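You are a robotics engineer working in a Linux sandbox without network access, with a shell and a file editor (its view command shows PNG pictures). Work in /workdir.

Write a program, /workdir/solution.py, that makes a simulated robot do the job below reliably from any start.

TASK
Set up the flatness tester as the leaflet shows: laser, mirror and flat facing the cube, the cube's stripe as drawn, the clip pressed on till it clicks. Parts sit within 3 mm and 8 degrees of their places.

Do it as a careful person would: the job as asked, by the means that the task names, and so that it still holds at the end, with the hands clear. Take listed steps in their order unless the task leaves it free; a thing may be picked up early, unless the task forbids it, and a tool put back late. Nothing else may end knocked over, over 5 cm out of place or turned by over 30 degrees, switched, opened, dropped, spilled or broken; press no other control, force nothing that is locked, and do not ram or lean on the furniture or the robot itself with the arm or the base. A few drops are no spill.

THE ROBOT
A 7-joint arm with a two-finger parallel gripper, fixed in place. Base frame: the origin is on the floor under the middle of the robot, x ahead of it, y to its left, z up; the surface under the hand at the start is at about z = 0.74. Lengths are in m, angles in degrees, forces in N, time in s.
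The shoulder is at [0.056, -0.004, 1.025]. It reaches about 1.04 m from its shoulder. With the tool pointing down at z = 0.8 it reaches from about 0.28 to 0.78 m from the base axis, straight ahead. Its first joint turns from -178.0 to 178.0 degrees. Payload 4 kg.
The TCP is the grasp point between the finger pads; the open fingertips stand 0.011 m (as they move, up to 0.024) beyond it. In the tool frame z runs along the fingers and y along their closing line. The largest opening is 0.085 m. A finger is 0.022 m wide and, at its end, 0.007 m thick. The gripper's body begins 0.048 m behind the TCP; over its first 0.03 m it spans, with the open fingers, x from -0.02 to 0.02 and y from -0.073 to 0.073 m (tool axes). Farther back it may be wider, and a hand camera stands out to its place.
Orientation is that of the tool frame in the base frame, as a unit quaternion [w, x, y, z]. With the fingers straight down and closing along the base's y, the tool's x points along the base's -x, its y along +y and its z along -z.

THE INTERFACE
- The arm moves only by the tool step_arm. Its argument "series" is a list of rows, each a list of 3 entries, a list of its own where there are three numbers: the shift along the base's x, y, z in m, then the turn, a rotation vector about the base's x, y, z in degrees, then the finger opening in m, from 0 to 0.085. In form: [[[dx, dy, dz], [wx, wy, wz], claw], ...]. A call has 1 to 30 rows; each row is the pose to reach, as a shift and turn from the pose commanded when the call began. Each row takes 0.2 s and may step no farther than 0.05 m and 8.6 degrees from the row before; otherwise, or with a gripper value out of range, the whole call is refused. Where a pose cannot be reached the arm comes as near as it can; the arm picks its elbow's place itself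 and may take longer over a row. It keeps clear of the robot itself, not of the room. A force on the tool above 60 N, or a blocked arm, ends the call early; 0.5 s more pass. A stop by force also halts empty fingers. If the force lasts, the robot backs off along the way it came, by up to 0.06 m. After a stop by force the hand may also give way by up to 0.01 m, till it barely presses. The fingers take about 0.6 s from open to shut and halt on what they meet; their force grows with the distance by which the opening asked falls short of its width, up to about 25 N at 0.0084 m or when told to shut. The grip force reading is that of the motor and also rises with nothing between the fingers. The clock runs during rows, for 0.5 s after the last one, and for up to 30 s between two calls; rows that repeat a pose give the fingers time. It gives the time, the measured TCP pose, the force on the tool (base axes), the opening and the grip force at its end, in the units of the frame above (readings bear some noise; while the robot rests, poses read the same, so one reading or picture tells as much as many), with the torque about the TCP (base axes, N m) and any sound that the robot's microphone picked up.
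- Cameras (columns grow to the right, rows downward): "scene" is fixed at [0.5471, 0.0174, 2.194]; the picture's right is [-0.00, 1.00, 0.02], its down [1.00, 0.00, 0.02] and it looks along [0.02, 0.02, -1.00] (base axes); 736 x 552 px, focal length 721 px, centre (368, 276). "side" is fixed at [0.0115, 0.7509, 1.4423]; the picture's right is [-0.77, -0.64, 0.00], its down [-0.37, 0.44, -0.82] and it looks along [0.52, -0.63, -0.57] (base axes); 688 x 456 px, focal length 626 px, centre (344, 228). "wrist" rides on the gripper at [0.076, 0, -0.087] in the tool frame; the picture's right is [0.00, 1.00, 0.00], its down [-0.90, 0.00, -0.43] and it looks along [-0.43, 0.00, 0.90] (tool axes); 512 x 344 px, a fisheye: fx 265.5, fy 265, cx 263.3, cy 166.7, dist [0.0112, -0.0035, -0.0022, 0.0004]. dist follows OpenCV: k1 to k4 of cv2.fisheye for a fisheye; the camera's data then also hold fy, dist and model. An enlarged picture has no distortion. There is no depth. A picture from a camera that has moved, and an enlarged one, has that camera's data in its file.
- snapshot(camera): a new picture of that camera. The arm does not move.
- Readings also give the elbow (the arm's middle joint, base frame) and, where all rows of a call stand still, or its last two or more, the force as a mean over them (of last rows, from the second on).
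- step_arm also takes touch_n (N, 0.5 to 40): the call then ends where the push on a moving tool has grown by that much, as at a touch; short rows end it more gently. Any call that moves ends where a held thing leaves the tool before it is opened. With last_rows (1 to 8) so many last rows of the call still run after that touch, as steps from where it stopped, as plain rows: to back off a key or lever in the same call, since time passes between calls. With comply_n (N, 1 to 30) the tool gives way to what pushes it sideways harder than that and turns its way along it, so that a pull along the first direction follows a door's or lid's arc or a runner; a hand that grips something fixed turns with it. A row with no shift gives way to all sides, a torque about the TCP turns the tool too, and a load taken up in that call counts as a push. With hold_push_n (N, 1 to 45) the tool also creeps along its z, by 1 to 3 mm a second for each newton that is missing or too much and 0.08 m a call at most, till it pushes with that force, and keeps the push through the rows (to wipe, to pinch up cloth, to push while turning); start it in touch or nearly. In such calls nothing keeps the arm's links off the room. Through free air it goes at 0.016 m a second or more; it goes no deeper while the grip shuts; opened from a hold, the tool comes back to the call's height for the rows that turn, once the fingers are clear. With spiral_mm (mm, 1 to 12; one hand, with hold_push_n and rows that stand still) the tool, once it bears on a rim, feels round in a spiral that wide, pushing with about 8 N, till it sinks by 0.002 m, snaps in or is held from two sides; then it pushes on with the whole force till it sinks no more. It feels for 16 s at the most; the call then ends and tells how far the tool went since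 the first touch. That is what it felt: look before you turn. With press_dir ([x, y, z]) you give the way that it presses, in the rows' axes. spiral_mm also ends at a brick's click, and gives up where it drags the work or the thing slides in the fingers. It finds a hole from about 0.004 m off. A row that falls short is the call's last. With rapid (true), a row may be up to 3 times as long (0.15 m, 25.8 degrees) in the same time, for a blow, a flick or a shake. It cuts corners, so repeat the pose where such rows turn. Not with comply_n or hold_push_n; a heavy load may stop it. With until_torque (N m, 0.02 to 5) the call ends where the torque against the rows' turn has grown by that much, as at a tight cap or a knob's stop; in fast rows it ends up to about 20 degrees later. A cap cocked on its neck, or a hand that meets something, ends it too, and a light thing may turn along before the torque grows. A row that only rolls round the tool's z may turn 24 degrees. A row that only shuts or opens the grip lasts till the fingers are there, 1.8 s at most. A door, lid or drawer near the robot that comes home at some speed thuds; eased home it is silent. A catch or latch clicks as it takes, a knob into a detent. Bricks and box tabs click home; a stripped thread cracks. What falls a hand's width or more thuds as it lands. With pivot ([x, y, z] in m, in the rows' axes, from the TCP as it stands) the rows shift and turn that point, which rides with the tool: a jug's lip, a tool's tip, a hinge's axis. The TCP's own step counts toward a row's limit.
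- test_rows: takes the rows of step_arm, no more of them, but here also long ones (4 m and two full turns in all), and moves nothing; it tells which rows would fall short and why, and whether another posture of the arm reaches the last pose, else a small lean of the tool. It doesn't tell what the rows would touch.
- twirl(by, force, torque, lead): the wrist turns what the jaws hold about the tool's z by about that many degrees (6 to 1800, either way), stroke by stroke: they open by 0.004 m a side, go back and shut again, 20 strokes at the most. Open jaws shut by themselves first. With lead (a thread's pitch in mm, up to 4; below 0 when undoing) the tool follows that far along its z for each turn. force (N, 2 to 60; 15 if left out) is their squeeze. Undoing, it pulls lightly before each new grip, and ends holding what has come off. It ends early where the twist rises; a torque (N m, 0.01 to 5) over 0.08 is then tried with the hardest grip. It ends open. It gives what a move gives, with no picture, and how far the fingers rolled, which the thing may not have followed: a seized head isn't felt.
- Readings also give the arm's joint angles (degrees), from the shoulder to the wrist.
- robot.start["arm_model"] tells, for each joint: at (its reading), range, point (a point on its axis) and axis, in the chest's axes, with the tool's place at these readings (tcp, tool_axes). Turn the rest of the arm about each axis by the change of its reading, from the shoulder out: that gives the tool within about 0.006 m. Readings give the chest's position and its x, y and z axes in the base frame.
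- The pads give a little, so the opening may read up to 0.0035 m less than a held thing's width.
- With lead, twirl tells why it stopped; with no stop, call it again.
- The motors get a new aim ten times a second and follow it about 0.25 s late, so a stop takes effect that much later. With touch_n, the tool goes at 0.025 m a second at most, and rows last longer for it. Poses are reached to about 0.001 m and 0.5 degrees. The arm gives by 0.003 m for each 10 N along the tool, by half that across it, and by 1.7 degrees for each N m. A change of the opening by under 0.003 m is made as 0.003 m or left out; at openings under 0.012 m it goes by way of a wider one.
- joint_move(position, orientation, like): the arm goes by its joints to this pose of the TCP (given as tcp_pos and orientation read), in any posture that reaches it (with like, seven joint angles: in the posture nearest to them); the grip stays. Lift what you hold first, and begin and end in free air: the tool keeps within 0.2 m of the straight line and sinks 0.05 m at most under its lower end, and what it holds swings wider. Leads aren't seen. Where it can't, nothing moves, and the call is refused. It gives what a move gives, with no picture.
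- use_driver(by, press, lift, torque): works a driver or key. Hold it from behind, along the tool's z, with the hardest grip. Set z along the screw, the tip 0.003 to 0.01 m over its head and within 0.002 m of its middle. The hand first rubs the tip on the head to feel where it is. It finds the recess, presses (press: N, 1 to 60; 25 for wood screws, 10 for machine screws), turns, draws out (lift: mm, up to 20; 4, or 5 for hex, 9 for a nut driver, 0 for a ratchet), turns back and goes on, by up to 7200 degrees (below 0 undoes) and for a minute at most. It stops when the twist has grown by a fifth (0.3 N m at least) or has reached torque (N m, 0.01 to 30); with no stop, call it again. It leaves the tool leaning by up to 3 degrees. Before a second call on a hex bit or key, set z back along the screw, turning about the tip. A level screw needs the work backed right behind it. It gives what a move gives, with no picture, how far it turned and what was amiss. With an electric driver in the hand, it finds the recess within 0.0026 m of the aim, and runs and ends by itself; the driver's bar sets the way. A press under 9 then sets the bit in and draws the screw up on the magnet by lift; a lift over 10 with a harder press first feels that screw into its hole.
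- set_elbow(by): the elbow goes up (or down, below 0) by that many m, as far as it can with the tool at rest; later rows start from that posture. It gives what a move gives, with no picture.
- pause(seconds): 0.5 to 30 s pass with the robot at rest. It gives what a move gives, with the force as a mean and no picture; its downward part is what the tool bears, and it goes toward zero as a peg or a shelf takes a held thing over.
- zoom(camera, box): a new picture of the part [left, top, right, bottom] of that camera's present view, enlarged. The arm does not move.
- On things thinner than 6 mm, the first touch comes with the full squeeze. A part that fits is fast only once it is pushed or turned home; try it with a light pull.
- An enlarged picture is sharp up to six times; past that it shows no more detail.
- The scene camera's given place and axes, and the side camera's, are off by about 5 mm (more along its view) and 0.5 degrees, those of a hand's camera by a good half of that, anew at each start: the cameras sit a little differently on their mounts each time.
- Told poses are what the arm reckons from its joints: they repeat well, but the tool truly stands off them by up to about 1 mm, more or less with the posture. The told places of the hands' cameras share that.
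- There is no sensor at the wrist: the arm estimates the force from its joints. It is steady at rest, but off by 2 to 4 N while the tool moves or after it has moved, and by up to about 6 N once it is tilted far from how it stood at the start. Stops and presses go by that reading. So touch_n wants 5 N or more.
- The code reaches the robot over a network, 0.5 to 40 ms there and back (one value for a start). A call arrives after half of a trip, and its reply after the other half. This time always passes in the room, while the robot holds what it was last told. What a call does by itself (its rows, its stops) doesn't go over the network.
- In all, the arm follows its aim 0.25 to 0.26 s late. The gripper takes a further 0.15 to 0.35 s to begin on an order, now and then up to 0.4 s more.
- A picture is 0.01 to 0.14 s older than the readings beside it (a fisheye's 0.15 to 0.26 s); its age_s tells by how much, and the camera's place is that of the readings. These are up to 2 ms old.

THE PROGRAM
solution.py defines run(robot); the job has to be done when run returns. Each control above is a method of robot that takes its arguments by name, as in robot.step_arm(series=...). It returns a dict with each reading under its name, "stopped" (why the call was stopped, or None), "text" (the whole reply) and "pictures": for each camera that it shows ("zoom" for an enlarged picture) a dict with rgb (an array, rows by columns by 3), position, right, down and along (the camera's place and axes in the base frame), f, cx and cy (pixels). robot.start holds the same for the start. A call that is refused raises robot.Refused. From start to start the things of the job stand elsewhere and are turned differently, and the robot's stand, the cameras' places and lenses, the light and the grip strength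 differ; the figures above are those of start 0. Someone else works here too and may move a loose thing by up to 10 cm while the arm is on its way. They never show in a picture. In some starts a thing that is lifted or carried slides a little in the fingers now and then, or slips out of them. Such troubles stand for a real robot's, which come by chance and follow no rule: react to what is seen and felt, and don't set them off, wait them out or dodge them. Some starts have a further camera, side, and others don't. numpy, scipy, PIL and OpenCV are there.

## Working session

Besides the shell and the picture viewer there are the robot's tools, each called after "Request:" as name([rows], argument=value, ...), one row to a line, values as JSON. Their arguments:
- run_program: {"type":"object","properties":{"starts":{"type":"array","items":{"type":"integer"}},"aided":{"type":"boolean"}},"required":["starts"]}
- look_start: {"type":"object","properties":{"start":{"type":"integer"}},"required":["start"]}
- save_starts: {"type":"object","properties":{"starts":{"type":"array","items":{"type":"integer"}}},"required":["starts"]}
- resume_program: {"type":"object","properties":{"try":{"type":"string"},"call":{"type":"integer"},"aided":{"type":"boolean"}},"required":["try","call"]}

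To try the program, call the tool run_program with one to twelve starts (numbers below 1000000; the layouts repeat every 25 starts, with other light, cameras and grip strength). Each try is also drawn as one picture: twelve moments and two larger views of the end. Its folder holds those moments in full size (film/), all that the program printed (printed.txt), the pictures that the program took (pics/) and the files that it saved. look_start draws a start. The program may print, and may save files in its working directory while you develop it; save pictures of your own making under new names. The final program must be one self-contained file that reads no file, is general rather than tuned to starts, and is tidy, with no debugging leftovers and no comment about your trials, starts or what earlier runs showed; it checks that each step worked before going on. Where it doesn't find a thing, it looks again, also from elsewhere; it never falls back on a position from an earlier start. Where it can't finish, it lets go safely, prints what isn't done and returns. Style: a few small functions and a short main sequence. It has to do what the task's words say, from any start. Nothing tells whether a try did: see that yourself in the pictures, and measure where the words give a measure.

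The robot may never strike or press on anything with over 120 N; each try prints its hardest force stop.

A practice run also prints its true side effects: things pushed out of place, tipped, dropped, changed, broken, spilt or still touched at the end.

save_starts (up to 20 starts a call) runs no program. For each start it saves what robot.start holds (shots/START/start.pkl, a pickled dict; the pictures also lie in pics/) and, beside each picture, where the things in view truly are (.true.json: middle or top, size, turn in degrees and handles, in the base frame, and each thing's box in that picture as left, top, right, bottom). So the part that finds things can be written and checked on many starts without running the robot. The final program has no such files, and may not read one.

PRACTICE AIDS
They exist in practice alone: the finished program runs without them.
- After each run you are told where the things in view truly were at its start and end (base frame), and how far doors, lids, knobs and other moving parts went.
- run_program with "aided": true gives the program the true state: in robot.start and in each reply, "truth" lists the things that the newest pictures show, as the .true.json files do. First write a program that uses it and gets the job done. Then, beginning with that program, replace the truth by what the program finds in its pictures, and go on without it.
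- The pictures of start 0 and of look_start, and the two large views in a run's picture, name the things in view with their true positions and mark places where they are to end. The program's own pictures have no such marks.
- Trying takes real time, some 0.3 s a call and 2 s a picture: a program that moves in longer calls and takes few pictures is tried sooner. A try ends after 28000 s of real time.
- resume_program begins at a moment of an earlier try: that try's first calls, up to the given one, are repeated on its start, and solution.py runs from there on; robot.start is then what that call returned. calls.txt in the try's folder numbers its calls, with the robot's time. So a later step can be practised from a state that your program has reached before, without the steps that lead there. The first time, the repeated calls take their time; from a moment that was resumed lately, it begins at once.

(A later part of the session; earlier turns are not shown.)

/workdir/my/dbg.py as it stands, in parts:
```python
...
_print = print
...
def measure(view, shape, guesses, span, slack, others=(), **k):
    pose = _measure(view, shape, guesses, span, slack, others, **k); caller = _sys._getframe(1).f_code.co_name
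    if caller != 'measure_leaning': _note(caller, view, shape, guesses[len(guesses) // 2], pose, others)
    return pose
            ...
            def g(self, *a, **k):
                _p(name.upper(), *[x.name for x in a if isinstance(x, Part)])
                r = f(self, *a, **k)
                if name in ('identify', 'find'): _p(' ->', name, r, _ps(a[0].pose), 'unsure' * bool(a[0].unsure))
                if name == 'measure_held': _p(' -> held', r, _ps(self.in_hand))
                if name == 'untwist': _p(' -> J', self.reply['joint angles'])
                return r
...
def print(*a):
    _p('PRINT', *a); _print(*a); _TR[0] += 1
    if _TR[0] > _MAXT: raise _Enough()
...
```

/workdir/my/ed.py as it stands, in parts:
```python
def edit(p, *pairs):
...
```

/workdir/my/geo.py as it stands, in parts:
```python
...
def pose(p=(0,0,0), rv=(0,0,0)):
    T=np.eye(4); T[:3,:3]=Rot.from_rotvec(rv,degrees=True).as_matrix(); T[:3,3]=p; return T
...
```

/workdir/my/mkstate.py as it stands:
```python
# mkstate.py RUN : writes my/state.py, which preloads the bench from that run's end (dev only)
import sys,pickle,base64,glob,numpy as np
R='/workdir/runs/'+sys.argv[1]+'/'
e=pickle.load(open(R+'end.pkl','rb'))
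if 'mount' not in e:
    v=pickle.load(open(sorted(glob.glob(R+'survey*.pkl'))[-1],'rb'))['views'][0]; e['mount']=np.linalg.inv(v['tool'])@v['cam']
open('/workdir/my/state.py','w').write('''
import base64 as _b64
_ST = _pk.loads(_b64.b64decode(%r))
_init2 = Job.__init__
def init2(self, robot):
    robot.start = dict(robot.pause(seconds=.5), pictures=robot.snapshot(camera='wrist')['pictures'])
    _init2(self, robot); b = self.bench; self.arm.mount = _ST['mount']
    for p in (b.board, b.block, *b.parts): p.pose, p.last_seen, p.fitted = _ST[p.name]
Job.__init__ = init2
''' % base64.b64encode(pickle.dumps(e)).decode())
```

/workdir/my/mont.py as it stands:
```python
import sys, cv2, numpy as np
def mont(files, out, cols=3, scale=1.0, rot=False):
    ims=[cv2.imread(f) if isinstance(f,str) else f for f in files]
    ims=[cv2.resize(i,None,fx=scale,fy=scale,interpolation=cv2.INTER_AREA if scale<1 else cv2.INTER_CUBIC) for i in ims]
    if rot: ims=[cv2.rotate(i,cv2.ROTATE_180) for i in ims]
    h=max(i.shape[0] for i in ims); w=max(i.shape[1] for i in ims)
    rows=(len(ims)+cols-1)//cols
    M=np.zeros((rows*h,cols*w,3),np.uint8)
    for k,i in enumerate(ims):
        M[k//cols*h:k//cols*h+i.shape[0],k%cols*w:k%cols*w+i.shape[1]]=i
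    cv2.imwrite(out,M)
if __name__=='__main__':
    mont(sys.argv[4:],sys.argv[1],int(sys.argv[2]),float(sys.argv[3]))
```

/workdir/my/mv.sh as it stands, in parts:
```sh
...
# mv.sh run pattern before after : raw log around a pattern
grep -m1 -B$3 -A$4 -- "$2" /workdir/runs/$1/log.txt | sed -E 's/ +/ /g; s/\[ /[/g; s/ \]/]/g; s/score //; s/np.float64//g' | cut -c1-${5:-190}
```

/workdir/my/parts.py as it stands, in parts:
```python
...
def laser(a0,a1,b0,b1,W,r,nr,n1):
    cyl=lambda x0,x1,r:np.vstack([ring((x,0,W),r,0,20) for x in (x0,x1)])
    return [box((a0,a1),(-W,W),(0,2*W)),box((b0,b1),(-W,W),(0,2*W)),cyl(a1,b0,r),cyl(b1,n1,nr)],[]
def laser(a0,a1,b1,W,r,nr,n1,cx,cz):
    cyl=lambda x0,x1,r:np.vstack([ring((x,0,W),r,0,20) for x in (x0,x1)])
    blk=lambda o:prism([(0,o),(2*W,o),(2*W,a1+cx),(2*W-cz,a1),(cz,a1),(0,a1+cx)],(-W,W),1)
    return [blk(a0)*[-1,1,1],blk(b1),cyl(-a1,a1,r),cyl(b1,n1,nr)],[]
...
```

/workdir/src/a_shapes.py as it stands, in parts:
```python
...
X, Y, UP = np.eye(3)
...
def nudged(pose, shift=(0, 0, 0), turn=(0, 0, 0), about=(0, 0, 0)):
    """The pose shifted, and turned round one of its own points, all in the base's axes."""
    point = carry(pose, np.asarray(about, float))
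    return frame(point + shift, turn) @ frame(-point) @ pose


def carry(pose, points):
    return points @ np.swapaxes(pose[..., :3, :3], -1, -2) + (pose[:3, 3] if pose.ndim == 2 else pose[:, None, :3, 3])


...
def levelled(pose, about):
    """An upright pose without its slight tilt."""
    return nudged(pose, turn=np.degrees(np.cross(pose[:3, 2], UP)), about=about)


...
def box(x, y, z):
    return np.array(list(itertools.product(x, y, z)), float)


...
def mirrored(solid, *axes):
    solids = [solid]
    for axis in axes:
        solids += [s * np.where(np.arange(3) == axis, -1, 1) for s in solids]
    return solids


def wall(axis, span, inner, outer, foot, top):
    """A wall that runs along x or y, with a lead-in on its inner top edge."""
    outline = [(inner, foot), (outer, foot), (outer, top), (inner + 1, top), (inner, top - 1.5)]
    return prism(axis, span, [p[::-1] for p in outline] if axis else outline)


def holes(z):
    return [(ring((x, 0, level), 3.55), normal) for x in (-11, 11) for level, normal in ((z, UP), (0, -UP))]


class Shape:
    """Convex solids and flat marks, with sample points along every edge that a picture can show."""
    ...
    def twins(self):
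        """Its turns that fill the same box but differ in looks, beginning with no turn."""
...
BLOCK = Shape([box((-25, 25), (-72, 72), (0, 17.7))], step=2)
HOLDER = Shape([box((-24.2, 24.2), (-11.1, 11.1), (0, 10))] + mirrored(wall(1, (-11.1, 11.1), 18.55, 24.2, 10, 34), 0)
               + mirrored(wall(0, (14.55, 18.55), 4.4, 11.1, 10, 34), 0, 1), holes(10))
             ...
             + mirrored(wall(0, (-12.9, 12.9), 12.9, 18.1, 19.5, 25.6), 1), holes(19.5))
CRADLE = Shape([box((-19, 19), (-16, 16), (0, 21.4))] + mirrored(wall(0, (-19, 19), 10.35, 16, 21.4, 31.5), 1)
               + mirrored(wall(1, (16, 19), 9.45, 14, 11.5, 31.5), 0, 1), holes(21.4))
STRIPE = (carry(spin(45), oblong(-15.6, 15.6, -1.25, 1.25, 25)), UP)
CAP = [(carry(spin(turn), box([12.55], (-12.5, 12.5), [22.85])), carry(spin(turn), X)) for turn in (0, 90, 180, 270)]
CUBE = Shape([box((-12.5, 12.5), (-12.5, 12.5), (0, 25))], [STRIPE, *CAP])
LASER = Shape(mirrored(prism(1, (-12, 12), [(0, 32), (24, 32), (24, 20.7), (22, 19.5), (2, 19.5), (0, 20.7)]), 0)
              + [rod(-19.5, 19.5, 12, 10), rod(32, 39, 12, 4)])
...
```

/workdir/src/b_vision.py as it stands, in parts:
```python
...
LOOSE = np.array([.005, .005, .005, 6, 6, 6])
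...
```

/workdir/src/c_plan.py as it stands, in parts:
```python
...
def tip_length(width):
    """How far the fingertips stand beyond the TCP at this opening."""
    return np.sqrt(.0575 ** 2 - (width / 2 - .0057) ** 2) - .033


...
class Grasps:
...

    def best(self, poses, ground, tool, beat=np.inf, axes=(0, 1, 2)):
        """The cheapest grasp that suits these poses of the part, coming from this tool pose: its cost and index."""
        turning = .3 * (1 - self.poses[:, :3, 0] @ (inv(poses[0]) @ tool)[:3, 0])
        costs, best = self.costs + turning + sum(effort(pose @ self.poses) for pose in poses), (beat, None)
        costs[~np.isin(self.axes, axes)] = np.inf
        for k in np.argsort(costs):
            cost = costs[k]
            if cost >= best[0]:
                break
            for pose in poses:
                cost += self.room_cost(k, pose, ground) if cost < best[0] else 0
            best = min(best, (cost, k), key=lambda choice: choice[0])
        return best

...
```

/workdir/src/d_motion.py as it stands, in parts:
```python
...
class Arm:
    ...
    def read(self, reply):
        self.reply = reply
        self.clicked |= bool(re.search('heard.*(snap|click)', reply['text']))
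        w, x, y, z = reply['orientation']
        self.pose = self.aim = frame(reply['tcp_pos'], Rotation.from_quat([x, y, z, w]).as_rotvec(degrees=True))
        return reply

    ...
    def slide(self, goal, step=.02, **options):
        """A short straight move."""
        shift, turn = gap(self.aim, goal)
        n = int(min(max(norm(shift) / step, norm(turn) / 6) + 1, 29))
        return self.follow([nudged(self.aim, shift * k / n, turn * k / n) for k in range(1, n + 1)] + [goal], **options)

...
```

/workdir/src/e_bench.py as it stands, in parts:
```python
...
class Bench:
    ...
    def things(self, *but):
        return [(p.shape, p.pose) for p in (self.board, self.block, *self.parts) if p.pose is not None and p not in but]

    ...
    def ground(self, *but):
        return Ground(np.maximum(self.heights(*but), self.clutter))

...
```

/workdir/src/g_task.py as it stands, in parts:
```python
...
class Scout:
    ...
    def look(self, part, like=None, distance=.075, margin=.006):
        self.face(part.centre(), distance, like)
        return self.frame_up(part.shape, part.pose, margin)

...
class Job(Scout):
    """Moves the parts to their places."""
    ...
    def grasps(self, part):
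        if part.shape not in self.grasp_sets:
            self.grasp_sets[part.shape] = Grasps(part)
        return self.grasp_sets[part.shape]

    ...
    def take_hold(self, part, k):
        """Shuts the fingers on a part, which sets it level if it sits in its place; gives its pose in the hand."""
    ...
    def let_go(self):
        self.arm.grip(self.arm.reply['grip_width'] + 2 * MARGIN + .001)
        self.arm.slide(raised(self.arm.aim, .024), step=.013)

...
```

```bash
cd /workdir; S='s/ +/ /g; s/\[ /[/g; s/ \]/]/g; s/score //; s/np.float64//g'; awk '/PRINT.*left the tool/{f=1} f{print}' runs/020_start33/log.txt | grep -v '    mv' | sed -E "$S" | cut -c1-135 | awk '/INSTALL mirror holder/{exit} {print}' | head -120
```

```text
[1325] PRINT Looking again: stopped in row 18: the held thing left the tool; the commanded pose is now the measured one
[1325] FREE_HAND
[1326] TAKE_STOCK
[1330] fit#64 sight_board BOARD 0.76/443 [638.4 80.5 740.3] [-93.7 0.1 0.1] moved [1.9 0.5 1.9] [0.1 -0.1 -0.]
[1333] fit#65 locate LASER 0.76/246 [645.4 178.2 776.4] [-94. -0.1 -0.4] moved [-0.5 -0.6 0.3] [-0.1 -0. 0.]
[1336] fit#66 locate CRADLE 0.92/311 [644.5 177.6 756.6] [-93.9 -0.2 -0.] moved [-1.1 -0.6 -0.4] [-0.2 0. -0.2]
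[1336] FIND clip
[1336] LOOK_AROUND
[1389] IDENTIFY clip
[1401] fit#67 locate CLIP 0.36/14 [697.5 249.3 749.2] [-24.1 -89.9 167.4] moved [-0.5 -1. 0.4] [-0.3 0.2 174.4]
[1406] fit#68 lean CLIP 0.82/210 [697.3 246.8 754.9] [61. -65.2 88.8] moved [0.6 -1.2 5.8] [-21. 13.2 6.4]
[1410] fit#69 locate CLIP 0.73/180 [698. 246.3 755.2] [60.1 -65.3 89.4] moved [0.7 -0.6 0.2] [0.2 0.2 -0.3]
[1411] -> identify True [698. 246.3 755.2] [60.1 -65.3 89.4] 
[1411] -> find None [698. 246.3 755.2] [60.1 -65.3 89.4] 
[1411] INSTALL clip
[1437] plan clip axis 1 costs 3.2 [('2.3', 1.2, [-14.0, -32.0, -29.0]), ('1.6', 0.0, [100.0, -35.0, 0.0])] tcp [25.9 0. 0.7] [460.4 186
[1437] PICK clip
[1437] TAKE_HOLD clip
[1446] fit#70 locate CLIP 0.83/270 [698.8 246. 756.2] [60.3 -65.1 89.5] moved [0.8 -0.2 1.1] [-0.2 0.1 0.2]
[1450] SET_DOWN
[1461] MEASURE_HELD
[1462] fit#71 best CLIP 0.84/277 [14.2 -0.2 21.2] [179.8 55.1 -0.1] moved [2.4 -0.5 -4.4] [0. 0. -0.]
[1463] fit#72 best CLIP 0.85/281 [14.1 -0.2 21.2] [179.8 54.9 -0.1] moved [2.4 -0.5 -4.4] [0. 0.2 -0.1]
[1464] -> held True [14.2 -0.2 21.2] [179.8 55.1 -0.1]
[1468] RELEASE
[1472] fit#73 locate CLIP 0.92/293 [460.9 185.5 748.2] [93.1 -89.8 -173.1] moved [0.5 -0.7 -0.9] [-0.2 -0. -0.1]
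[1505] plan clip axis 1 costs 2.8 [('2.6', 0.7, [-80.0, -45.0, -0.0]), ('2.6', 1.2, [-94.0, 45.0, -0.0])] tcp [19. 0. 38.6] [644.5 177.
[1505] PICK clip
[1505] TAKE_HOLD clip
[1517] fit#74 locate CLIP 0.96/196 [461. 182.9 749.3] [91. -89.6 -171.] moved [0.1 -2.7 1.1] [-0.2 0. 0.1]
[1522] INSERT
[1529] MEASURE_HELD
[1529] fit#75 best CLIP 0.72/96 [-15.4 -0.1 42.4] [179.8 44.8 179.8] moved [2.2 0.3 -2.8] [-0. -0. 0.1]
[1530] fit#76 best CLIP 0.80/104 [-15.1 -0.2 44.] [179.9 42.4 179.9] moved [2.1 0.2 -1.7] [-0.1 2.4 0.1]
[1530] -> held True [-15.4 -0.1 42.4] [179.8 44.8 179.8]
[1530] fit#77 line_up CRADLE 0.77/94 [644.8 178.1 756.2] [-93.9 -0.1 -0.] moved [0.3 0.5 -0.4] [0. 0. -0.]
[1536] RELEASE
[1542] fit#78 locate CLIP 0.69/107 [644.4 176.4 775.4] [-94.1 -0. -0.2] moved [-0.3 -1.8 0.] [-0. 0.2 -0.1]
[1542] LEVEL laser
[1545] fit#79 locate LASER 0.55/94 [643.6 178.1 776.4] [-95.6 0.1 -0.3] moved [-2.2 -0.6 0.4] [0. -0. -1.6]
[1547] fit#80 lean LASER 0.79/223 [645.7 177.9 776.5] [-94. 0. 6.7] moved [0.7 -0. 0.1] [-0.7 -7. 1.5]
[1547] fit#81 level LASER 0.79/223 [645.7 177.9 776.5] [-94. -0. 6.7] moved [0. -0. -0.] [-0.5 -6.7 0.]
[1548] TAKE_HOLD laser
[1551] fit#82 locate LASER 0.80/198 [645.5 177.4 776.1] [-93.9 -0.1 6.7] moved [-0.2 -0.5 -0.5] [-0.1 -0. 0.1]
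[1559] fit#83 locate LASER 0.58/107 [643. 177.1 776.5] [-94.1 -0.1 0.2] moved [-1.1 -0.4 0.5] [-0.1 -0.2 -0.2]
[1564] fit#84 lean LASER 0.81/219 [644.9 177. 776.7] [-93.4 -0.3 5.7] moved [0.8 -0. 0.2] [-0.6 -5.4 0.7]
[1565] fit#85 level LASER 0.81/219 [644.9 177. 776.7] [-93.4 -0.3 5.6] moved [-0. 0. 0.] [-0.7 -5.6 -0.]
[1565] TAKE_HOLD laser
[1570] fit#86 locate LASER 0.73/147 [645.1 177.5 775.9] [-93.5 -0.2 5.7] moved [0.3 0.5 -0.8] [0.2 -0.1 -0.]
[1578] fit#87 locate LASER 0.55/93 [644.9 177.4 775.7] [-97.3 -0. 0.1] moved [0.7 -0.2 -0.1] [-0. -0. -3.8]
[1580] fit#88 lean LASER 0.81/224 [646. 177.4 776.] [-93.8 -0. 7.2] moved [-0.1 0.1 0.2] [-0.7 -7.1 3.6]
[1580] fit#89 level LASER 0.81/227 [646. 177.4 776.] [-93.8 -0. 7.2] moved [-0. -0. -0.] [-0.5 -7.1 -0.]
[1581] TAKE_HOLD laser
[1584] fit#90 locate LASER 0.78/182 [645.7 178. 776.] [-93.7 0.1 7.2] moved [-0.3 0.6 0.] [0.1 -0.1 0.1]
[1594] fit#91 locate LASER 0.70/155 [644.3 178. 776.2] [-94.6 0.1 0.3] moved [-0. -0.1 0.3] [0.1 -0.3 -0.9]
[1594] fit#92 level LASER 0.80/200 [645.1 178. 776.3] [-93.7 0.1 3.3] moved [0.2 0. 0.1] [-0.1 -3.3 0.9]
[1594] PRESS clip
[1612] fit#93 locate CLIP 0.84/140 [645.3 177.5 774.5] [-93.8 2.9 -0.1] moved [0.8 -0.1 -0.9] [0.1 -0. 0.3]
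[1612] INSTALL flat holder
[1613] plan flat holder axis 0 costs 0.3 [('0.1', 0.0, [173.0, 10.0, 0.0]), ('0.1', 0.0, [176.0, 10.0, -0.0])] tcp [0. 2.3 30.2] [704.4
[1613] PICK flat holder
[1613] TAKE_HOLD flat holder
[1619] fit#94 locate HOLDER 0.84/437 [776.7 138.8 736.8] [82.7 0.2 -0.1] moved [-1.2 0. -1.4] [-0. -0.1 -0.1]
[1624] INSERT
[1627] PRINT Looking again: stopped in row 6: the held thing left the tool; the commanded pose is now the measured one
[1627] FREE_HAND
[1629] PUT_DOWN
[1631] MEASURE_HELD
[1631] fit#95 best HOLDER 0.38/12 [-4.5 -1.2 27.3] [-89.9 0.1 -169.8] moved [1.9 -0.9 -7.4] [0. -0. 0.]
[1632] fit#96 best HOLDER 0.45/18 [-6.8 -0.5 20.8] [-89.8 0. -159.9] moved [2.4 -0.3 -13.2] [-0.1 -9.9 0.]
[1632] -> held False [-2.8 -0.3 29.9] [-89.9 0.1 -169.8]
[1636] RELEASE
[1638] TAKE_STOCK
[1642] fit#97 sight_board BOARD 0.82/413 [638.2 81. 739.6] [-93.6 -0.1 0.1] moved [1.7 1. 1.2] [-0.1 -0.1 0.1]
[1645] fit#98 locate SEAT 0.85/272 [635.6 51.8 755.2] [-93.3 0.1 -0.2] moved [0. 1.1 -0.1] [0.1 0.2 0.1]
[1648] fit#99 locate CUBE 0.94/212 [636.5 51.8 774.6] [-93.4 0. -0.2] moved [0.8 1.2 -0.1] [0.1 -0. -0.1]
[1651] fit#100 locate HOLDER 0.78/338 [785.6 -14.1 739.2] [68.3 -0.1 -0.1] moved [1.5 1.8 0.4] [0.1 -0.3 0.2]
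[1651] INSTALL flat holder
[1651] plan flat holder axis 0 costs 0.3 [('0.1', 0.0, [110.0, 5.0, 0.0]), ('0.0', 0.0, [176.0, 5.0, -0.0])] tcp [0. 1.3 32.4] [704.4 4
[1651] PICK flat holder
[1651] TAKE_HOLD flat holder
[1655] fit#101 locate HOLDER 0.25/-64 [462.6 206.8 739.6] [26.9 0. 0.1] moved [4.6 6.7 -0.4] [0.1 0.1 6.9]
[1657] fit#102 lean HOLDER 0.32/-6 [466.2 189.6 756.2] [4.2 5.9 -65.2] moved [3.2 -1.7 6.6] [-64.5 -12.5 -16.9]
[1657] PRINT Looking again: the flat holder is not where it was
[1657] FREE_HAND
[1659] TAKE_STOCK
[1662] fit#103 sight_board BOARD 0.83/416 [638.7 80.6 740.] [-93.7 -0. 0.1] moved [2.2 0.5 1.7] [-0. -0.1 0.]
[1666] fit#104 locate HOLDER 0.27/-50 [463.7 205.6 739.4] [23.3 0.1 0.1] moved [5.7 5.6 -0.6] [0.1 0.2 3.3]
[1667] fit#105 lean HOLDER 0.27/-50 [463.7 205.6 739.4] [23.3 0.1 0.1] moved [0. 0. 0.] [0. 0. 0.]
[1667] FIND flat holder
[1667] LOOK_AROUND
[1684] IDENTIFY flat holder
[1691] fit#106 locate HOLDER 0.26/-57 [529. 30.8 755.1] [-94.2 -0.1 -0.2] moved [-12.7 2.8 -1.1] [-0.1 0.2 0.7]
[1695] fit#107 lean HOLDER 0.31/-15 [526.8 14.4 752.8] [-85.9 -26.9 -13.2] moved [1.1 -8.6 -4.6] [-26.6 12.9 5.]
[1695] -> identify False [541.8 28. 756.2] [85.2 0. 0.] 
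[1695] IDENTIFY flat holder
[1699] fit#108 locate HOLDER 0.27/-47 [560.2 87. 755.6] [-179.4 0. 0.1] moved [2.6 15. -0.5] [0. -0.1 -162.2]
[1701] fit#109 lean HOLDER 0.34/6 [566.5 110.1 746.5] [176.4 -4.5 19.9] moved [7.9 28.8 -10.2] [-19.7 5. -3.3]
[1701] -> identify False [557.6 72. 756.1] [162.8 -0. 0.] 
[1720] IDENTIFY flat holder
[1733] fit#110 locate HOLDER 0.27/-20 [541.7 152.3 764.8] [-163.3 -89.6 69.5] moved [4.3 16.7 1.] [0.1 -0.1 0.1]
[1734] fit#111 lean HOLDER 0.48/40 [538.9 159.6 766.9] [-63.9 -70.4 -31.9] moved [-1.8 6.5 6.9] [17.4 9.3 -1.8]
[1734] -> identify False [539.6 169.5 763.8] [-4.8 -89.8 90.9] 
[1734] IDENTIFY flat holder
[1738] fit#112 locate HOLDER 0.30/-9 [538.9 147.2 773.2] [-93.6 0. 179.5] moved [1.9 -5.8 -0.6] [-0.5 0.1 -179.8]
[1739] fit#113 lean HOLDER 0.42/37 [560.6 148.2 761.5] [-94.6 4.2 158.1] moved [15.6 2.6 -10.5] [5.6 21. -0.2]
[1740] -> identify False [536.9 153. 773.8] [-93.8 -0. 179.8] 
[1740] IDENTIFY flat holder
[1744] fit#114 locate HOLDER 0.24/-73 [529.9 34.9 756.] [-95.3 0.1 0.1] moved [-12. 6.9 -0.3] [0. -0.1 -0.4]
[1749] fit#115 lean HOLDER 0.35/15 [528.3 7.6 757.6] [-89.1 -15.9 -12.5] moved [2.1 -22.7 0.6] [-15.4 13.1 4.4]
[1749] -> identify False [541.8 28. 756.2] [85.2 0. 0.] 
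[1749] IDENTIFY flat holder
[1754] fit#116 locate HOLDER 0.27/-30 [538.9 163.3 790.6] [-95.4 -0. -179.9] moved [-12.1 3.9 -0.3] [0.1 0.1 173.3]
[1755] fit#117 lean HOLDER 0.50/65 [549.6 177.7 794.5] [-89.5 -13.8 162.5] moved [5.6 10.5 5.2] [-12.9 18.1 3.7]
[1755] -> identify False [551. 159.4 790.9] [-88.7 0. -179.9] 
[1785] IDENTIFY flat holder
[1800] fit#118 locate HOLDER 0.44/51 [544.8 164.2 799.8] [-93.6 -0. 179.7] moved [6.1 11. 0.9] [0.4 -0.1 -179.8]
[1802] fit#119 lean HOLDER 0.50/69 [543.7 165.7 793.7] [-95.9 12.1 179.9] moved [-0.7 5. -5.8] [12. -1.2 -2.3]
[1802] -> identify False [538.8 153.2 798.9] [-93.8 0. 179.4] 
[1802] IDENTIFY flat holder
```

```bash
cd /workdir; S='s/ +/ /g; s/\[ /[/g; s/ \]/]/g; s/score //; s/np.float64//g'; grep -B7 -A14 'PRINT.*row 6' runs/020_start33/log.txt | sed -E "$S" | cut -c1-230;  awk '/PRINT.*was not found/{f=1} f{print}' runs/020_start33/log.txt | grep -v '    mv' | sed -E "$S" | cut -c1-135 | grep -m12 'FIND\|->\|SURVEY\|INSTALL';  for r in runs/020* runs/019*; do echo -n "$r "; grep 'level LASER' $r/log.txt | sed -E "$S" | sed -E 's/.*\] \[[^ ]+ [^ ]+ ([^ ]+)\] moved.*/\1/' | tr '\n' ' '; echo; done; python3 my/mont.py /tmp/m.png 3 0.55 runs/020_start33/f09[456]*.jpg runs/020_start33/f08[0-2]*.jpg
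```

```text
[1619] fit#94 locate HOLDER 0.84/437 [776.7 138.8 736.8] [82.7 0.2 -0.1] moved [-1.2 0. -1.4] [-0. -0.1 -0.1]
[1620] mv2 [774.5 140. 801.8] [173 10 0] e [0.2 0.8 -0.1] 0.3 F [1.7, 1.7, 1.8] w58.7 J [18 64 16 45 -12 62 -14] t762 
[1621] mv8 [774.1 139. 766.8] [173 10 0] e [-0.2 -0.2 -0.3] 0.3 F [1.3, 0.2, 1.3] w59.2 J [18 67 15 47 -12 58 -14] t764 {'touch_n': 10} 
[1623] mv2 [774.1 139. 767.1] [173 10 0] e [-0.2 -0.1 0.1] 0.2 F [1.1, -0.1, 1.2] w48.0 J [18 67 15 47 -12 58 -14] t766 
[1624] mv3 [774.5 139.2 787.3] [173 10 0] e [0.3 0.1 0.3] 0.1 F [0.9, 0.0, 0.0] w48.0 J [18 65 15 46 -12 60 -14] t767 
[1624] INSERT
[1627] mv6 [703. 56.1 830.2] [177 11 -2] e [1.2 10.6 9.9] 1.9 F [0.3, 4.7, 3.7] w12.1 J [11 50 13 73 -13 48 1] t769 ['stopped in row 6: the held thing left the tool; the commanded pose is now the measured one']
[1627] PRINT Looking again: stopped in row 6: the held thing left the tool; the commanded pose is now the measured one
[1627] FREE_HAND
[1628] mv2 [703.2 56.2 830.2] [177 11 -2] e [0.2 0.1 0.] 0.0 F [0.4, 4.8, 3.9] w12.1 J [11 50 13 73 -13 48 1] t770 
[1629] mv5 [704.2 52.4 851.6] [177 11 -1] e [1. -3.8 -28.4] 0.6 F [1.1, 0.5, -0.3] w0.0 J [12 48 13 71 -12 51 0] t771 ['stopped in row 3: the held thing left the tool; the commanded pose is now the measured one']
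[1629] PUT_DOWN
[1631] MEASURE_HELD
[1631] fit#95 best HOLDER 0.38/12 [-4.5 -1.2 27.3] [-89.9 0.1 -169.8] moved [1.9 -0.9 -7.4] [0. -0. 0.]
[1632] fit#96 best HOLDER 0.45/18 [-6.8 -0.5 20.8] [-89.8 0. -159.9] moved [2.4 -0.3 -13.2] [-0.1 -9.9 0.]
[1632] -> held False [-2.8 -0.3 29.9] [-89.9 0.1 -169.8]
[1635] mv13 [456.6 202.2 789.9] [110 10 0] e [-0.3 -0.1 -0.1] 0.2 F [1.0, 1.4, 1.2] w0.0 J [58 44 37 105 -23 42 -81] t775 
[1636] mv9 [457. 202. 768.1] [110 10 0] e [0.1 -0.3 0.1] 0.2 F [0.3, 0.2, 1.7] w0.0 J [57 47 36 105 -24 39 -80] t777 {'touch_n': 8} 
[1636] RELEASE
[1637] mv2 [457. 202. 768.1] [110 10 0] e [0.1 -0.2 0.1] 0.1 F [0.2, 0.2, 1.7] w10.8 J [57 47 36 105 -24 39 -80] t779 
[1638] mv3 [456.7 202.2 792.3] [110 10 0] e [-0.3 0. 0.3] 0.2 F [1.1, 1.0, 0.2] w10.8 J [58 44 38 105 -22 42 -81] t780 
[1638] TAKE_STOCK
[1826] SURVEY
[1940] FIND flat holder
[2065] -> identify True [725.1 53.2 754.9] [59.1 -0.1 -0.] 
[2065] -> find None [725.1 53.2 754.9] [59.1 -0.1 -0.] 
[2065] INSTALL flat holder
[2077] -> held True [-0.2 -0.1 34.1] [-90.1 -0.1 179.9]
[2086] INSTALL mirror holder
[2103] -> held True [0.6 -0.2 44.2] [-90.2 0.1 -179.5]
[2111] INSTALL screen holder
[2128] -> held True [0.3 -0.1 42.1] [-90.2 -0.1 -174.9]
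[2137] INSTALL lens holder
[2152] -> held True [1.6 -0.1 34.2] [-90. -0.1 175.6]
runs/020_start25 -5.2 -6.4 -7.7 -11.2 4.7 7.8 -0.3 5.1 5.4 5.8 8.1 
runs/020_start27 -4.1 -5. -7.9 -11. -11.1 -11.2 -11.1 -11. -11.2 
runs/020_start28 -2.1 -2.7 -2.4 
runs/020_start30 6.5 5.8 6.1 11.2 11.2 11.2 11.2 11.2 11.3 11.2 11.2 11.3 
runs/020_start31 7.2 11.1 11.2 11.3 11.1 6.4 7.6 11.1 11.2 11.2 11.3 11.2 
runs/020_start32 5.9 8.8 11.4 11.3 11.4 11.3 11.3 11.3 11.1 11.1 11.2 11.3 
runs/020_start33 -0.4 6.7 5.6 7.2 3.3 4.1 5.8 -6.4 -8.8 
runs/020_start36 6.7 11.3 11.3 11.2 11.2 11.3 11.3 11.3 11.3 1.9 
runs/019_start1 -0.8 5.5 5.5 6.3 7.6 8.5 -5.4 -7.2 -5.3 
runs/019_start10 4. 4.2 3.9 6. 11. 11.2 11.2 -2.4 -3.1 
runs/019_start11 3.6 3.9 4. 4. 5.1 8.6 11. 10.9 11. 11. 11. 11.1 11. 11.1 11. 11. 11. 11. 10.9 11. 11.1 11.2 11.3 11.4 
runs/019_start3 5.8 7.8 11.2 3.9 7.3 9.3 -4.2 0.7 -7.4 -10.6 4. 5.5 
```

View /tmp/m.png

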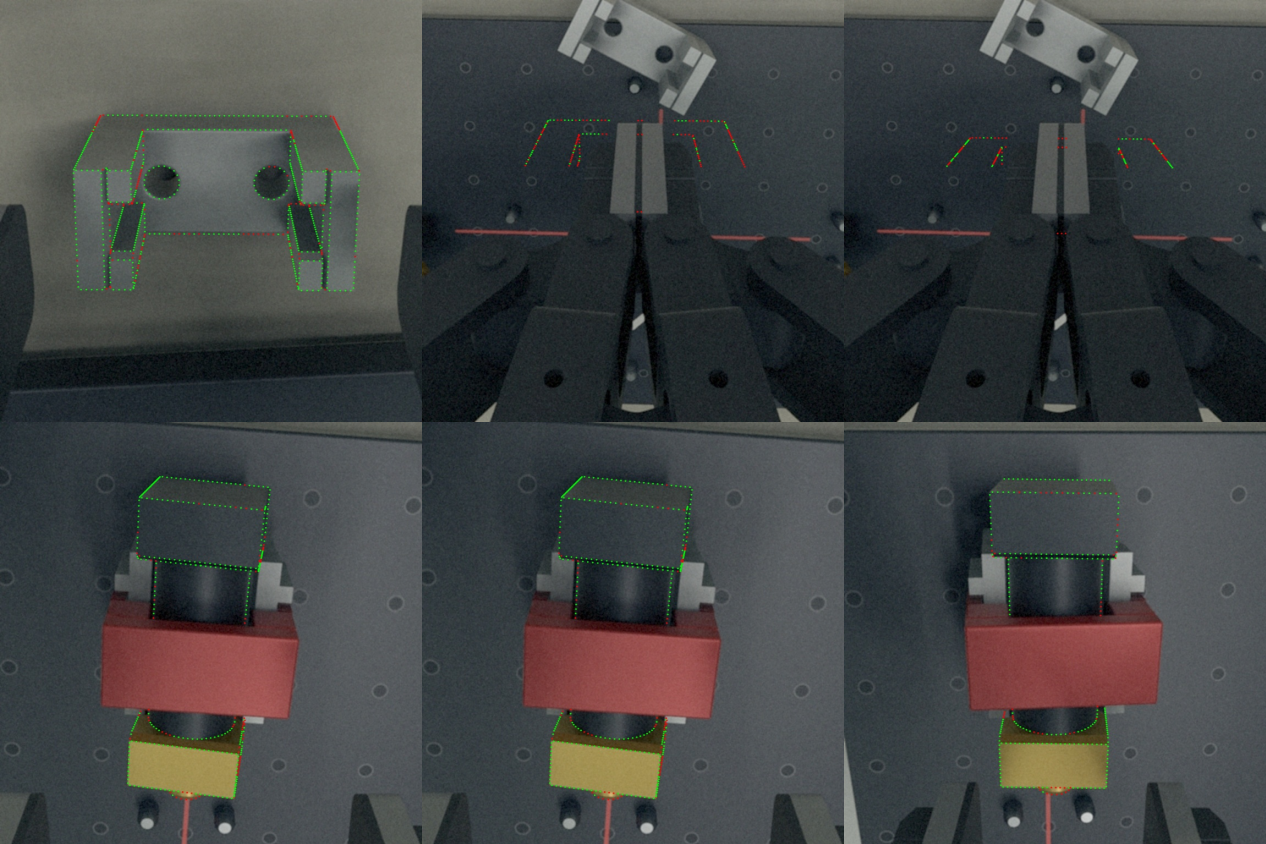

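```bash
cd /workdir; S='s/ +/ /g; s/\[ /[/g; s/ \]/]/g; s/score //; s/np.float64//g'; for r in 020_start30 020_start31 020_start25; do echo == $r; awk '/LEVEL laser/{n++} n==1{print}' runs/$r/log.txt | grep -v 'locate LASER 0.[45]\|lean LASER' | sed -E "$S" | sed -E 's/J \[[^]]*\]//; s/moved.*//' | cut -c1-135 | head -24; done
```

```text
== 020_start30
[1717] LEVEL laser
[1719] mv3 [571.3 318. 863.8] [-180 0 0] e [-0.2 0.7 -0.2] 0.3 F [2.4, -0.3, -1.3] w81.9  t772 
[1721] fit#97 locate LASER 0.86/310 [584.5 321.2 776.4] [-86.8 0. 6.5] 
[1721] fit#98 level LASER 0.86/311 [584.5 321.2 776.4] [-86.8 0. 6.5] 
[1721] TAKE_HOLD laser
[1724] mv15 [581.1 296.9 835.9] [93 0 -6] e [-0.2 -0.5 -0.5] 0.3 F [2.8, 1.0, 0.4] w33.9  t777 
[1726] fit#99 locate LASER 0.87/285 [584.6 321.1 776.5] [-86.8 -0.1 6.4] 
[1727] mv3 [584.8 297.3 835.2] [93 0 0] e [0.2 -0.3 -0.7] 0.1 F [1.2, 0.9, 0.6] w33.9  t778 
[1728] mv5 [584. 297.6 816.6] [93 0 0] e [-0.6 0. 0.] 0.1 F [2.2, 1.6, 0.8] w33.9  t780 {'touch_n': 10} 
[1729] mv2 [585. 297.6 816.7] [93 0 0] e [0.6 0. 0.1] 0.1 F [2.1, 1.1, 1.0] w24.3  t781 
[1730] mv2 [584.7 297.7 816.5] [93 0 0] e [0.1 0.1 -0.1] 0.0 F [2.0, 0.8, -0.3] w35.2  t782 
[1731] mv3 [584.8 297.8 840.8] [93 0 0] e [0.2 0.2 0.2] 0.2 F [3.0, -0.8, 0.5] w35.2  t784 
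[1732] mv3 [583.1 329.7 863.5] [90 0 0] e [-0.4 0.2 0.1] 0.1 F [2.4, 2.3, -1.5] w35.2  t785 
[1733] fit#100 locate LASER 0.51/98 [583.1 321.1 776.4] [-83.9 0. 0.2] 
[1735] fit#102 level LASER 0.77/232 [584.5 321.2 776.5] [-85.5 0.1 5.8] 
[1736] TAKE_HOLD laser
[1738] mv4 [582.5 297.2 836.9] [94 0 -6] e [0.2 -0.2 0.7] 0.2 F [2.2, 1.4, 0.2] w35.2  t788 
[1739] fit#103 locate LASER 0.82/262 [584.5 321.2 776.6] [-85.4 -0. 6.] 
[1740] mv2 [584.4 298.3 836.7] [94 0 0] e [-0.7 0.6 -0.2] 0.4 F [0.8, 2.1, -0.6] w35.2  t790 
[1741] mv6 [585.6 298.1 816.6] [94 0 0] e [0.5 0.4 -0.1] 0.2 F [0.7, 2.2, -2.3] w35.2  t791 {'touch_n': 10} 
[1743] mv2 [585.5 298. 816.9] [94 0 0] e [0.2 0.2 0.2] 0.4 F [0.6, 2.9, -1.8] w24.3  t793 
[1744] mv2 [585.4 298.2 816.9] [94 0 0] e [0.1 0.3 0.2] 0.1 F [1.9, 2.0, -1.2] w35.2  t794 
[1745] mv3 [585.7 297.6 840.7] [94 0 0] e [0.3 -0.4 -0.1] 0.1 F [2.3, 2.5, 0.1] w35.2  t795 
[1745] mv3 [582.9 329.7 863.7] [90 0 0] e [-0.6 0.1 0.1] 0.2 F [0.8, 0.8, -0.7] w35.2  t796 
== 020_start31
[1258] LEVEL laser
[1260] mv3 [723.7 79.2 862.8] [90 0 0] e [0.5 -0.4 -0.4] 0.4 F [0.7, 0.0, 0.3] w34.7  t522 
[1263] fit#63 locate LASER 0.85/306 [724.9 70.7 776.1] [-92.9 -0.1 7.2] 
[1264] fit#64 level LASER 0.86/307 [724.9 70.7 776.1] [-92.9 -0.1 7.2] 
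[1265] TAKE_HOLD laser
[1267] mv5 [718.5 45.8 838.4] [89 -10 -7] e [-0. -0.4 0.3] 0.2 F [1.3, 0.1, 0.8] w34.7  t525 
[1268] fit#65 locate LASER 0.89/270 [725.1 71.1 776.2] [-93. -0. 7.3] 
[1269] mv3 [722.4 46. 837.9] [87 -10 0] e [0.2 -0.4 -0.5] 0.2 F [-0.4, -0.6, 0.9] w34.7  t526 
[1270] mv6 [722. 46.9 816.8] [87 -10 0] e [-0.2 0.5 -0.2] 0.2 F [-0.9, -1.2, 1.6] w34.7  t528 {'touch_n': 10} 
[1271] mv2 [722.1 46.9 817.] [87 -10 0] e [-0.1 0.3 0.1] 0.2 F [-0.5, -1.1, 1.8] w24.4  t529 
[1272] mv2 [722.1 46.8 817.] [87 -10 0] e [-0. 0.1 0.1] 0.1 F [-0.9, -1.2, 1.5] w35.3  t531 
[1272] mv3 [722.4 46.5 840.9] [87 -10 0] e [0.3 -0.2 -0.1] 0.1 F [0.3, -0.1, -0.1] w35.3  t532 
[1273] mv4 [723.1 80. 862.9] [90 0 0] e [-0.3 0.3 -0.2] 0.5 F [0.5, 0.4, 0.6] w35.3  t533 
[1275] fit#66 locate LASER 0.40/38 [722.9 70.7 776.8] [-92.6 0. 0.] 
[1286] fit#68 level LASER 0.80/289 [725.9 70.7 776.5] [-92.8 -0. 11.1] 
[1288] TAKE_HOLD laser
[1290] mv6 [716.3 46.4 840.8] [89 -10 -11] e [-0.5 0.2 0.4] 0.3 F [1.0, 0.6, 0.4] w35.3  t538 
[1293] fit#69 locate LASER 0.89/268 [725.7 70.6 775.8] [-92.9 -0.1 11.2] 
[1294] mv3 [722.4 45.8 840.4] [87 -10 0] e [0.3 -0.1 -0.4] 0.2 F [-0.2, -0.1, 0.6] w35.3  t540 
[1294] mv6 [721.6 46. 816.2] [87 -10 0] e [-0.5 0.1 -0.3] 0.2 F [0.7, 0.6, 0.5] w35.3  t541 {'touch_n': 10} 
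[1296] mv2 [721.5 46.1 816.7] [87 -10 0] e [-0.4 0.2 0.3] 0.1 F [-0.1, 0.0, 1.8] w24.9  t543 
[1297] mv2 [721.5 46.1 816.7] [87 -10 0] e [-0.3 0.1 0.2] 0.1 F [0.3, -0.3, 0.6] w35.6  t544 
[1297] mv3 [722.2 45.7 840.5] [87 -10 0] e [0.5 -0.3 -0.] 0.1 F [-0.2, -0.3, 1.2] w35.6  t545 
[1298] mv4 [722.9 79.5 862.3] [90 0 0] e [-0.3 0.3 -0.3] 0.3 F [0.3, -0.4, 0.3] w35.6  t547 
== 020_start25
[1246] LEVEL laser
[1247] mv3 [554.9 31.1 863.1] [-40 0 0] e [0.1 -0.3 -0.] 0.2 F [2.5, 2.3, -1.1] w35.4  t510 
[1249] fit#57 locate LASER 0.82/292 [549.2 38. 776.1] [148.1 0.1 -5.2] 
[1250] fit#58 level LASER 0.82/292 [549.2 38. 776.1] [148.1 0.1 -5.2] 
[1250] TAKE_HOLD laser
[1252] mv5 [526. 48. 837.2] [-33 -10 5] e [-0.1 -0. 0.1] 0.1 F [-0.3, -1.0, 1.4] w35.4  t512 
[1253] fit#59 locate LASER 0.89/273 [548.9 37.8 776.2] [148.2 -0. -5.3] 
[1254] mv2 [526.9 50.2 836.5] [-32 -10 0] e [-0.3 0.3 -0.7] 0.2 F [1.0, 0.2, -1.9] w35.4  t513 
[1255] mv5 [527.2 49.9 817.2] [-32 -10 0] e [0. 0. 0.1] 0.3 F [3.5, -1.1, -0.3] w35.4  t515 {'touch_n': 10} 
[1256] mv2 [527.2 49.9 817.2] [-32 -10 0] e [0. 0. 0.1] 0.2 F [3.3, -1.2, 0.0] w24.5  t516 
[1257] mv2 [527.2 49.9 817.2] [-32 -10 0] e [0. 0. 0.1] 0.1 F [3.6, -1.1, -0.1] w35.4  t518 
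[1257] mv3 [527.5 49.8 841.7] [-32 -10 0] e [0.3 -0.1 0.5] 0.1 F [1.8, 1.0, -1.4] w35.4  t519 
[1258] mv4 [554.2 31.1 862.7] [-40 0 0] e [-0.3 0.2 -0.5] 0.5 F [2.4, -2.0, -1.1] w35.4  t520 
[1260] fit#60 locate LASER 0.53/102 [548.2 37.3 776.] [145.8 -0.1 -0.2] 
[1267] fit#62 level LASER 0.83/301 [548.9 38.5 776.] [147.9 -0. -6.4] 
[1268] TAKE_HOLD laser
[1270] mv5 [517.2 55.2 835.5] [-32 0 6] e [-0.3 -0.1 -0.5] 0.3 F [0.4, 1.6, -0.2] w35.4  t525 
[1271] fit#63 locate LASER 0.87/260 [549.3 38.3 776.] [147.9 -0.1 -6.5] 
[1272] mv3 [518.3 56.3 835.6] [-32 0 0] e [-0.3 0.3 0.1] 0.2 F [2.8, 1.1, -0.8] w35.4  t526 
[1273] mv9 [518.5 56.5 798.4] [-32 0 0] e [-0.1 0.5 0.3] 0.2 F [1.4, -0.2, 1.2] w35.4  t529 {'touch_n': 10} 
[1274] mv2 [518.3 56.2 798.3] [-32 0 0] e [-0.2 0. 0.1] 0.4 F [2.2, 0.1, 0.9] w24.1  t530 
[1275] mv2 [518.3 56.2 798.4] [-32 0 0] e [-0.2 0. 0.2] 0.3 F [2.2, 0.1, 0.9] w34.7  t531 
[1276] mv3 [518.6 56. 822.1] [-32 0 0] e [0.2 -0.2 -0.2] 0.2 F [3.4, 1.5, -0.8] w34.7  t533 
[1277] mv5 [555.1 31.1 863.2] [-40 0 0] e [0.3 -0.2 0.3] 0.4 F [1.0, 1.5, -2.0] w34.7  t534 
```

```bash
cd /workdir; cat > /tmp/e.py <<'E'
exec(open('my/ed.py').read())
edit('src/a_shapes.py',
(('HOLDER = Shape','CRADLE = Shape'),'''HOLDER = Shape([box((-24.05, 24.05), (-11, 11), (0, 10))] + mirrored(wall(1, (-11, 11), 18.45, 24.05, 10, 33.85), 0)
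               + mirrored(wall(0, (14.55, 18.45), 4.4, 11, 10, 33.85), 0, 1), holes(10))
SEAT = Shape([box((-18, 18), (-18, 18), (0, 19.5))] + mirrored(wall(1, (-18, 18), 12.9, 18, 19.5, 25.5), 0)
             + mirrored(wall(0, (-12.9, 12.9), 12.9, 18, 19.5, 25.5), 1), holes(19.5))
'''),
('box([12.55], (-12.5, 12.5), [22.85])','box([12.45], (-12.4, 12.4), [22.85])'),
('box((-12.5, 12.5), (-12.5, 12.5), (0, 25))','box((-12.4, 12.4), (-12.4, 12.4), (0.2, 25))'))
edit('src/c_plan.py',
('beat=np.inf, axes=(0, 1, 2)):','beat=np.inf, among=True):'),
('''        costs[~np.isin(self.axes, axes)] = np.inf
''','''        costs = np.where(among, costs, np.inf)
'''))
E
python3 /tmp/e.py; python3 - <<'E'
exec(open('/workdir/my/lib.py').read())
print(len(CUBE.twins()), CUBE.low, CUBE.high)
E
tail -3 runs/020_start31/calls.txt; python3 my/mkstate.py 020_start31
cat > my/exp1.py <<'E'

def run(robot):
    job = Job(robot); arm = job.arm; laser = next(p for p in job.bench.parts if p.shape is LASER); g = job.grasps(laser)
    def roll():
        view = job.look(laser); flat = levelled(laser.pose, LASER.middle)
        rolled = [nudged(flat, turn=flat[:3, 0] * r, about=LASER.middle) for r in range(-16, 17, 2)]
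        laser.pose = measure(view, LASER, rolled, .004, LOOSE / 2, job.bench.things(laser))
        return '%.1f@%d' % (Rotation.from_matrix(laser.pose[:3, :3]).as_euler('ZYX', degrees=True)[2], arm.reply['clock'])
    _print(roll())
    for side, tilt in [(0, 0), (0, 0), (0, 0), (1, 0), (1, 0), (-1, 0), (-1, 0), (1, 1.5), (1, 1.5), (-1, -1.5), (-1, -1.5), (1, -1.5), (-1, 1.5)]:
        flat = levelled(laser.pose, LASER.middle)
        deep = (g.axes == 1) & (carry(g.poses, UP[None] * tip_length(.024))[:, 0, 2] < .005)
        c, k = g.best([flat], job.bench.ground(laser), arm.pose, among=deep)
        job.take_hold(laser, k); w = arm.reply['grip_width']
        axis = carry(inv(arm.aim) @ flat, UP * .012)
        if side or tilt: arm.slide(nudged(arm.aim, flat[:3, 1] * side * .001, -flat[:3, 0] * tilt, axis))
        F = arm.reply['force']
        job.let_go(); out = [roll()]
        robot.pause(seconds=15); out.append(roll()); arm.read(robot.pause(seconds=30)); out.append(roll())
        _print(side, tilt, np.round(g.poses[k][:3, 3] * 1000), 'w', w, F, *out, 'yaw %.1f' % np.degrees(np.arctan2(laser.pose[1, 0], laser.pose[0, 0])))
E
my/build.sh my/dbg.py my/state.py my/exp1.py
```

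```text
12 [-0.01 -0.01  0.  ] [0.01 0.01 0.03]
457 959.2 s zoom
458 960.6 s step_arm
459 965.6 s step_arm
1624 solution.py
```

Request:
resume_program(try="020_start31", call=459)

```text
start 31: the program crashed; ended at 971 s after 4 calls; force stops 0; side effects: none; picture: runs/021_start31/film.png
truly, at the start (base frame, m): breadboard middle [0.719, -0.027, 0.752], turned -93.0 degrees; slotted holder middle [0.885, -0.224, 0.757], turned -48.0 degrees; gold flat middle [0.62, -0.231, 0.768], turned -88.0 degrees; slotted holder middle [0.646, -0.33, 0.757], turned 180.0 degrees; blue lens middle [0.658, -0.229, 0.768], turned -88.0 degrees; slotted holder middle [0.783, -0.299, 0.757], turned 21.0 degrees; white screen middle [0.696, -0.228, 0.768], turned -88.0 degrees; slotted holder middle [0.449, -0.207, 0.757], turned 80.0 degrees; green mirror middle [0.734, -0.227, 0.768], turned -88.0 degrees; cube seat middle [0.773, 0.186, 0.753], turned -134.0 degrees; splitter cube middle [0.566, 0.057, 0.752], turned 114.0 degrees; laser cradle middle [0.49, -0.08, 0.756], turned 57.0 degrees; laser middle [0.562, 0.254, 0.752], turned 90.0 degrees; laser clip middle [0.557, 0.169, 0.749], turned 124.0 degrees; red plug middle [0.439, 0.363, 0.747], turned 0.0 degrees; black plug middle [0.392, 0.363, 0.747], turned 0.0 degrees
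truly, at the end (base frame, m): breadboard middle [0.719, -0.027, 0.752], turned -93.0 degrees; slotted holder middle [0.714, -0.134, 0.773], turned -3.0 degrees; gold flat middle [0.788, -0.06, 0.789], turned -92.0 degrees; slotted holder middle [0.788, -0.06, 0.773], turned -92.0 degrees; blue lens middle [0.721, 0.006, 0.789], turned -3.0 degrees; slotted holder middle [0.648, -0.053, 0.773], turned -93.0 degrees; white screen middle [0.648, -0.054, 0.789], turned -92.0 degrees; slotted holder middle [0.721, 0.006, 0.773], turned -3.0 degrees; green mirror middle [0.714, -0.134, 0.789], turned 177.0 degrees; cube seat middle [0.718, -0.056, 0.769], turned -93.0 degrees; splitter cube middle [0.718, -0.056, 0.788], turned 87.0 degrees; laser cradle middle [0.724, 0.071, 0.772], turned 86.0 degrees; laser middle [0.724, 0.068, 0.788], turned -95.0 degrees; laser clip middle [0.724, 0.071, 0.79], turned -94.0 degrees; leaflet middle [0.964, 0.048, 0.873], turned -89.0 degrees; slotted block middle [0.677, -0.229, 0.749], turned -88.0 degrees
11.2@970
Traceback (most recent call last):
  File "solution.py", line 1618, in run
    job.take_hold(laser, k); w = arm.reply['grip_width']
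    ~~~~~~~~~~~~~^^^^^^^^^^
  File "solution.py", line 1558, in g
    r = f(self, *a, **k)
  File "solution.py", line 1282, in take_hold
    opening = arm.opening = min(width + 2 * MARGIN, .085)
                            ~~~^^^^^^^^^^^^^^^^^^^^^^^^^^
ValueError: The truth value of an array with more than one element is ambiguous. Use a.any() or a.all()
```

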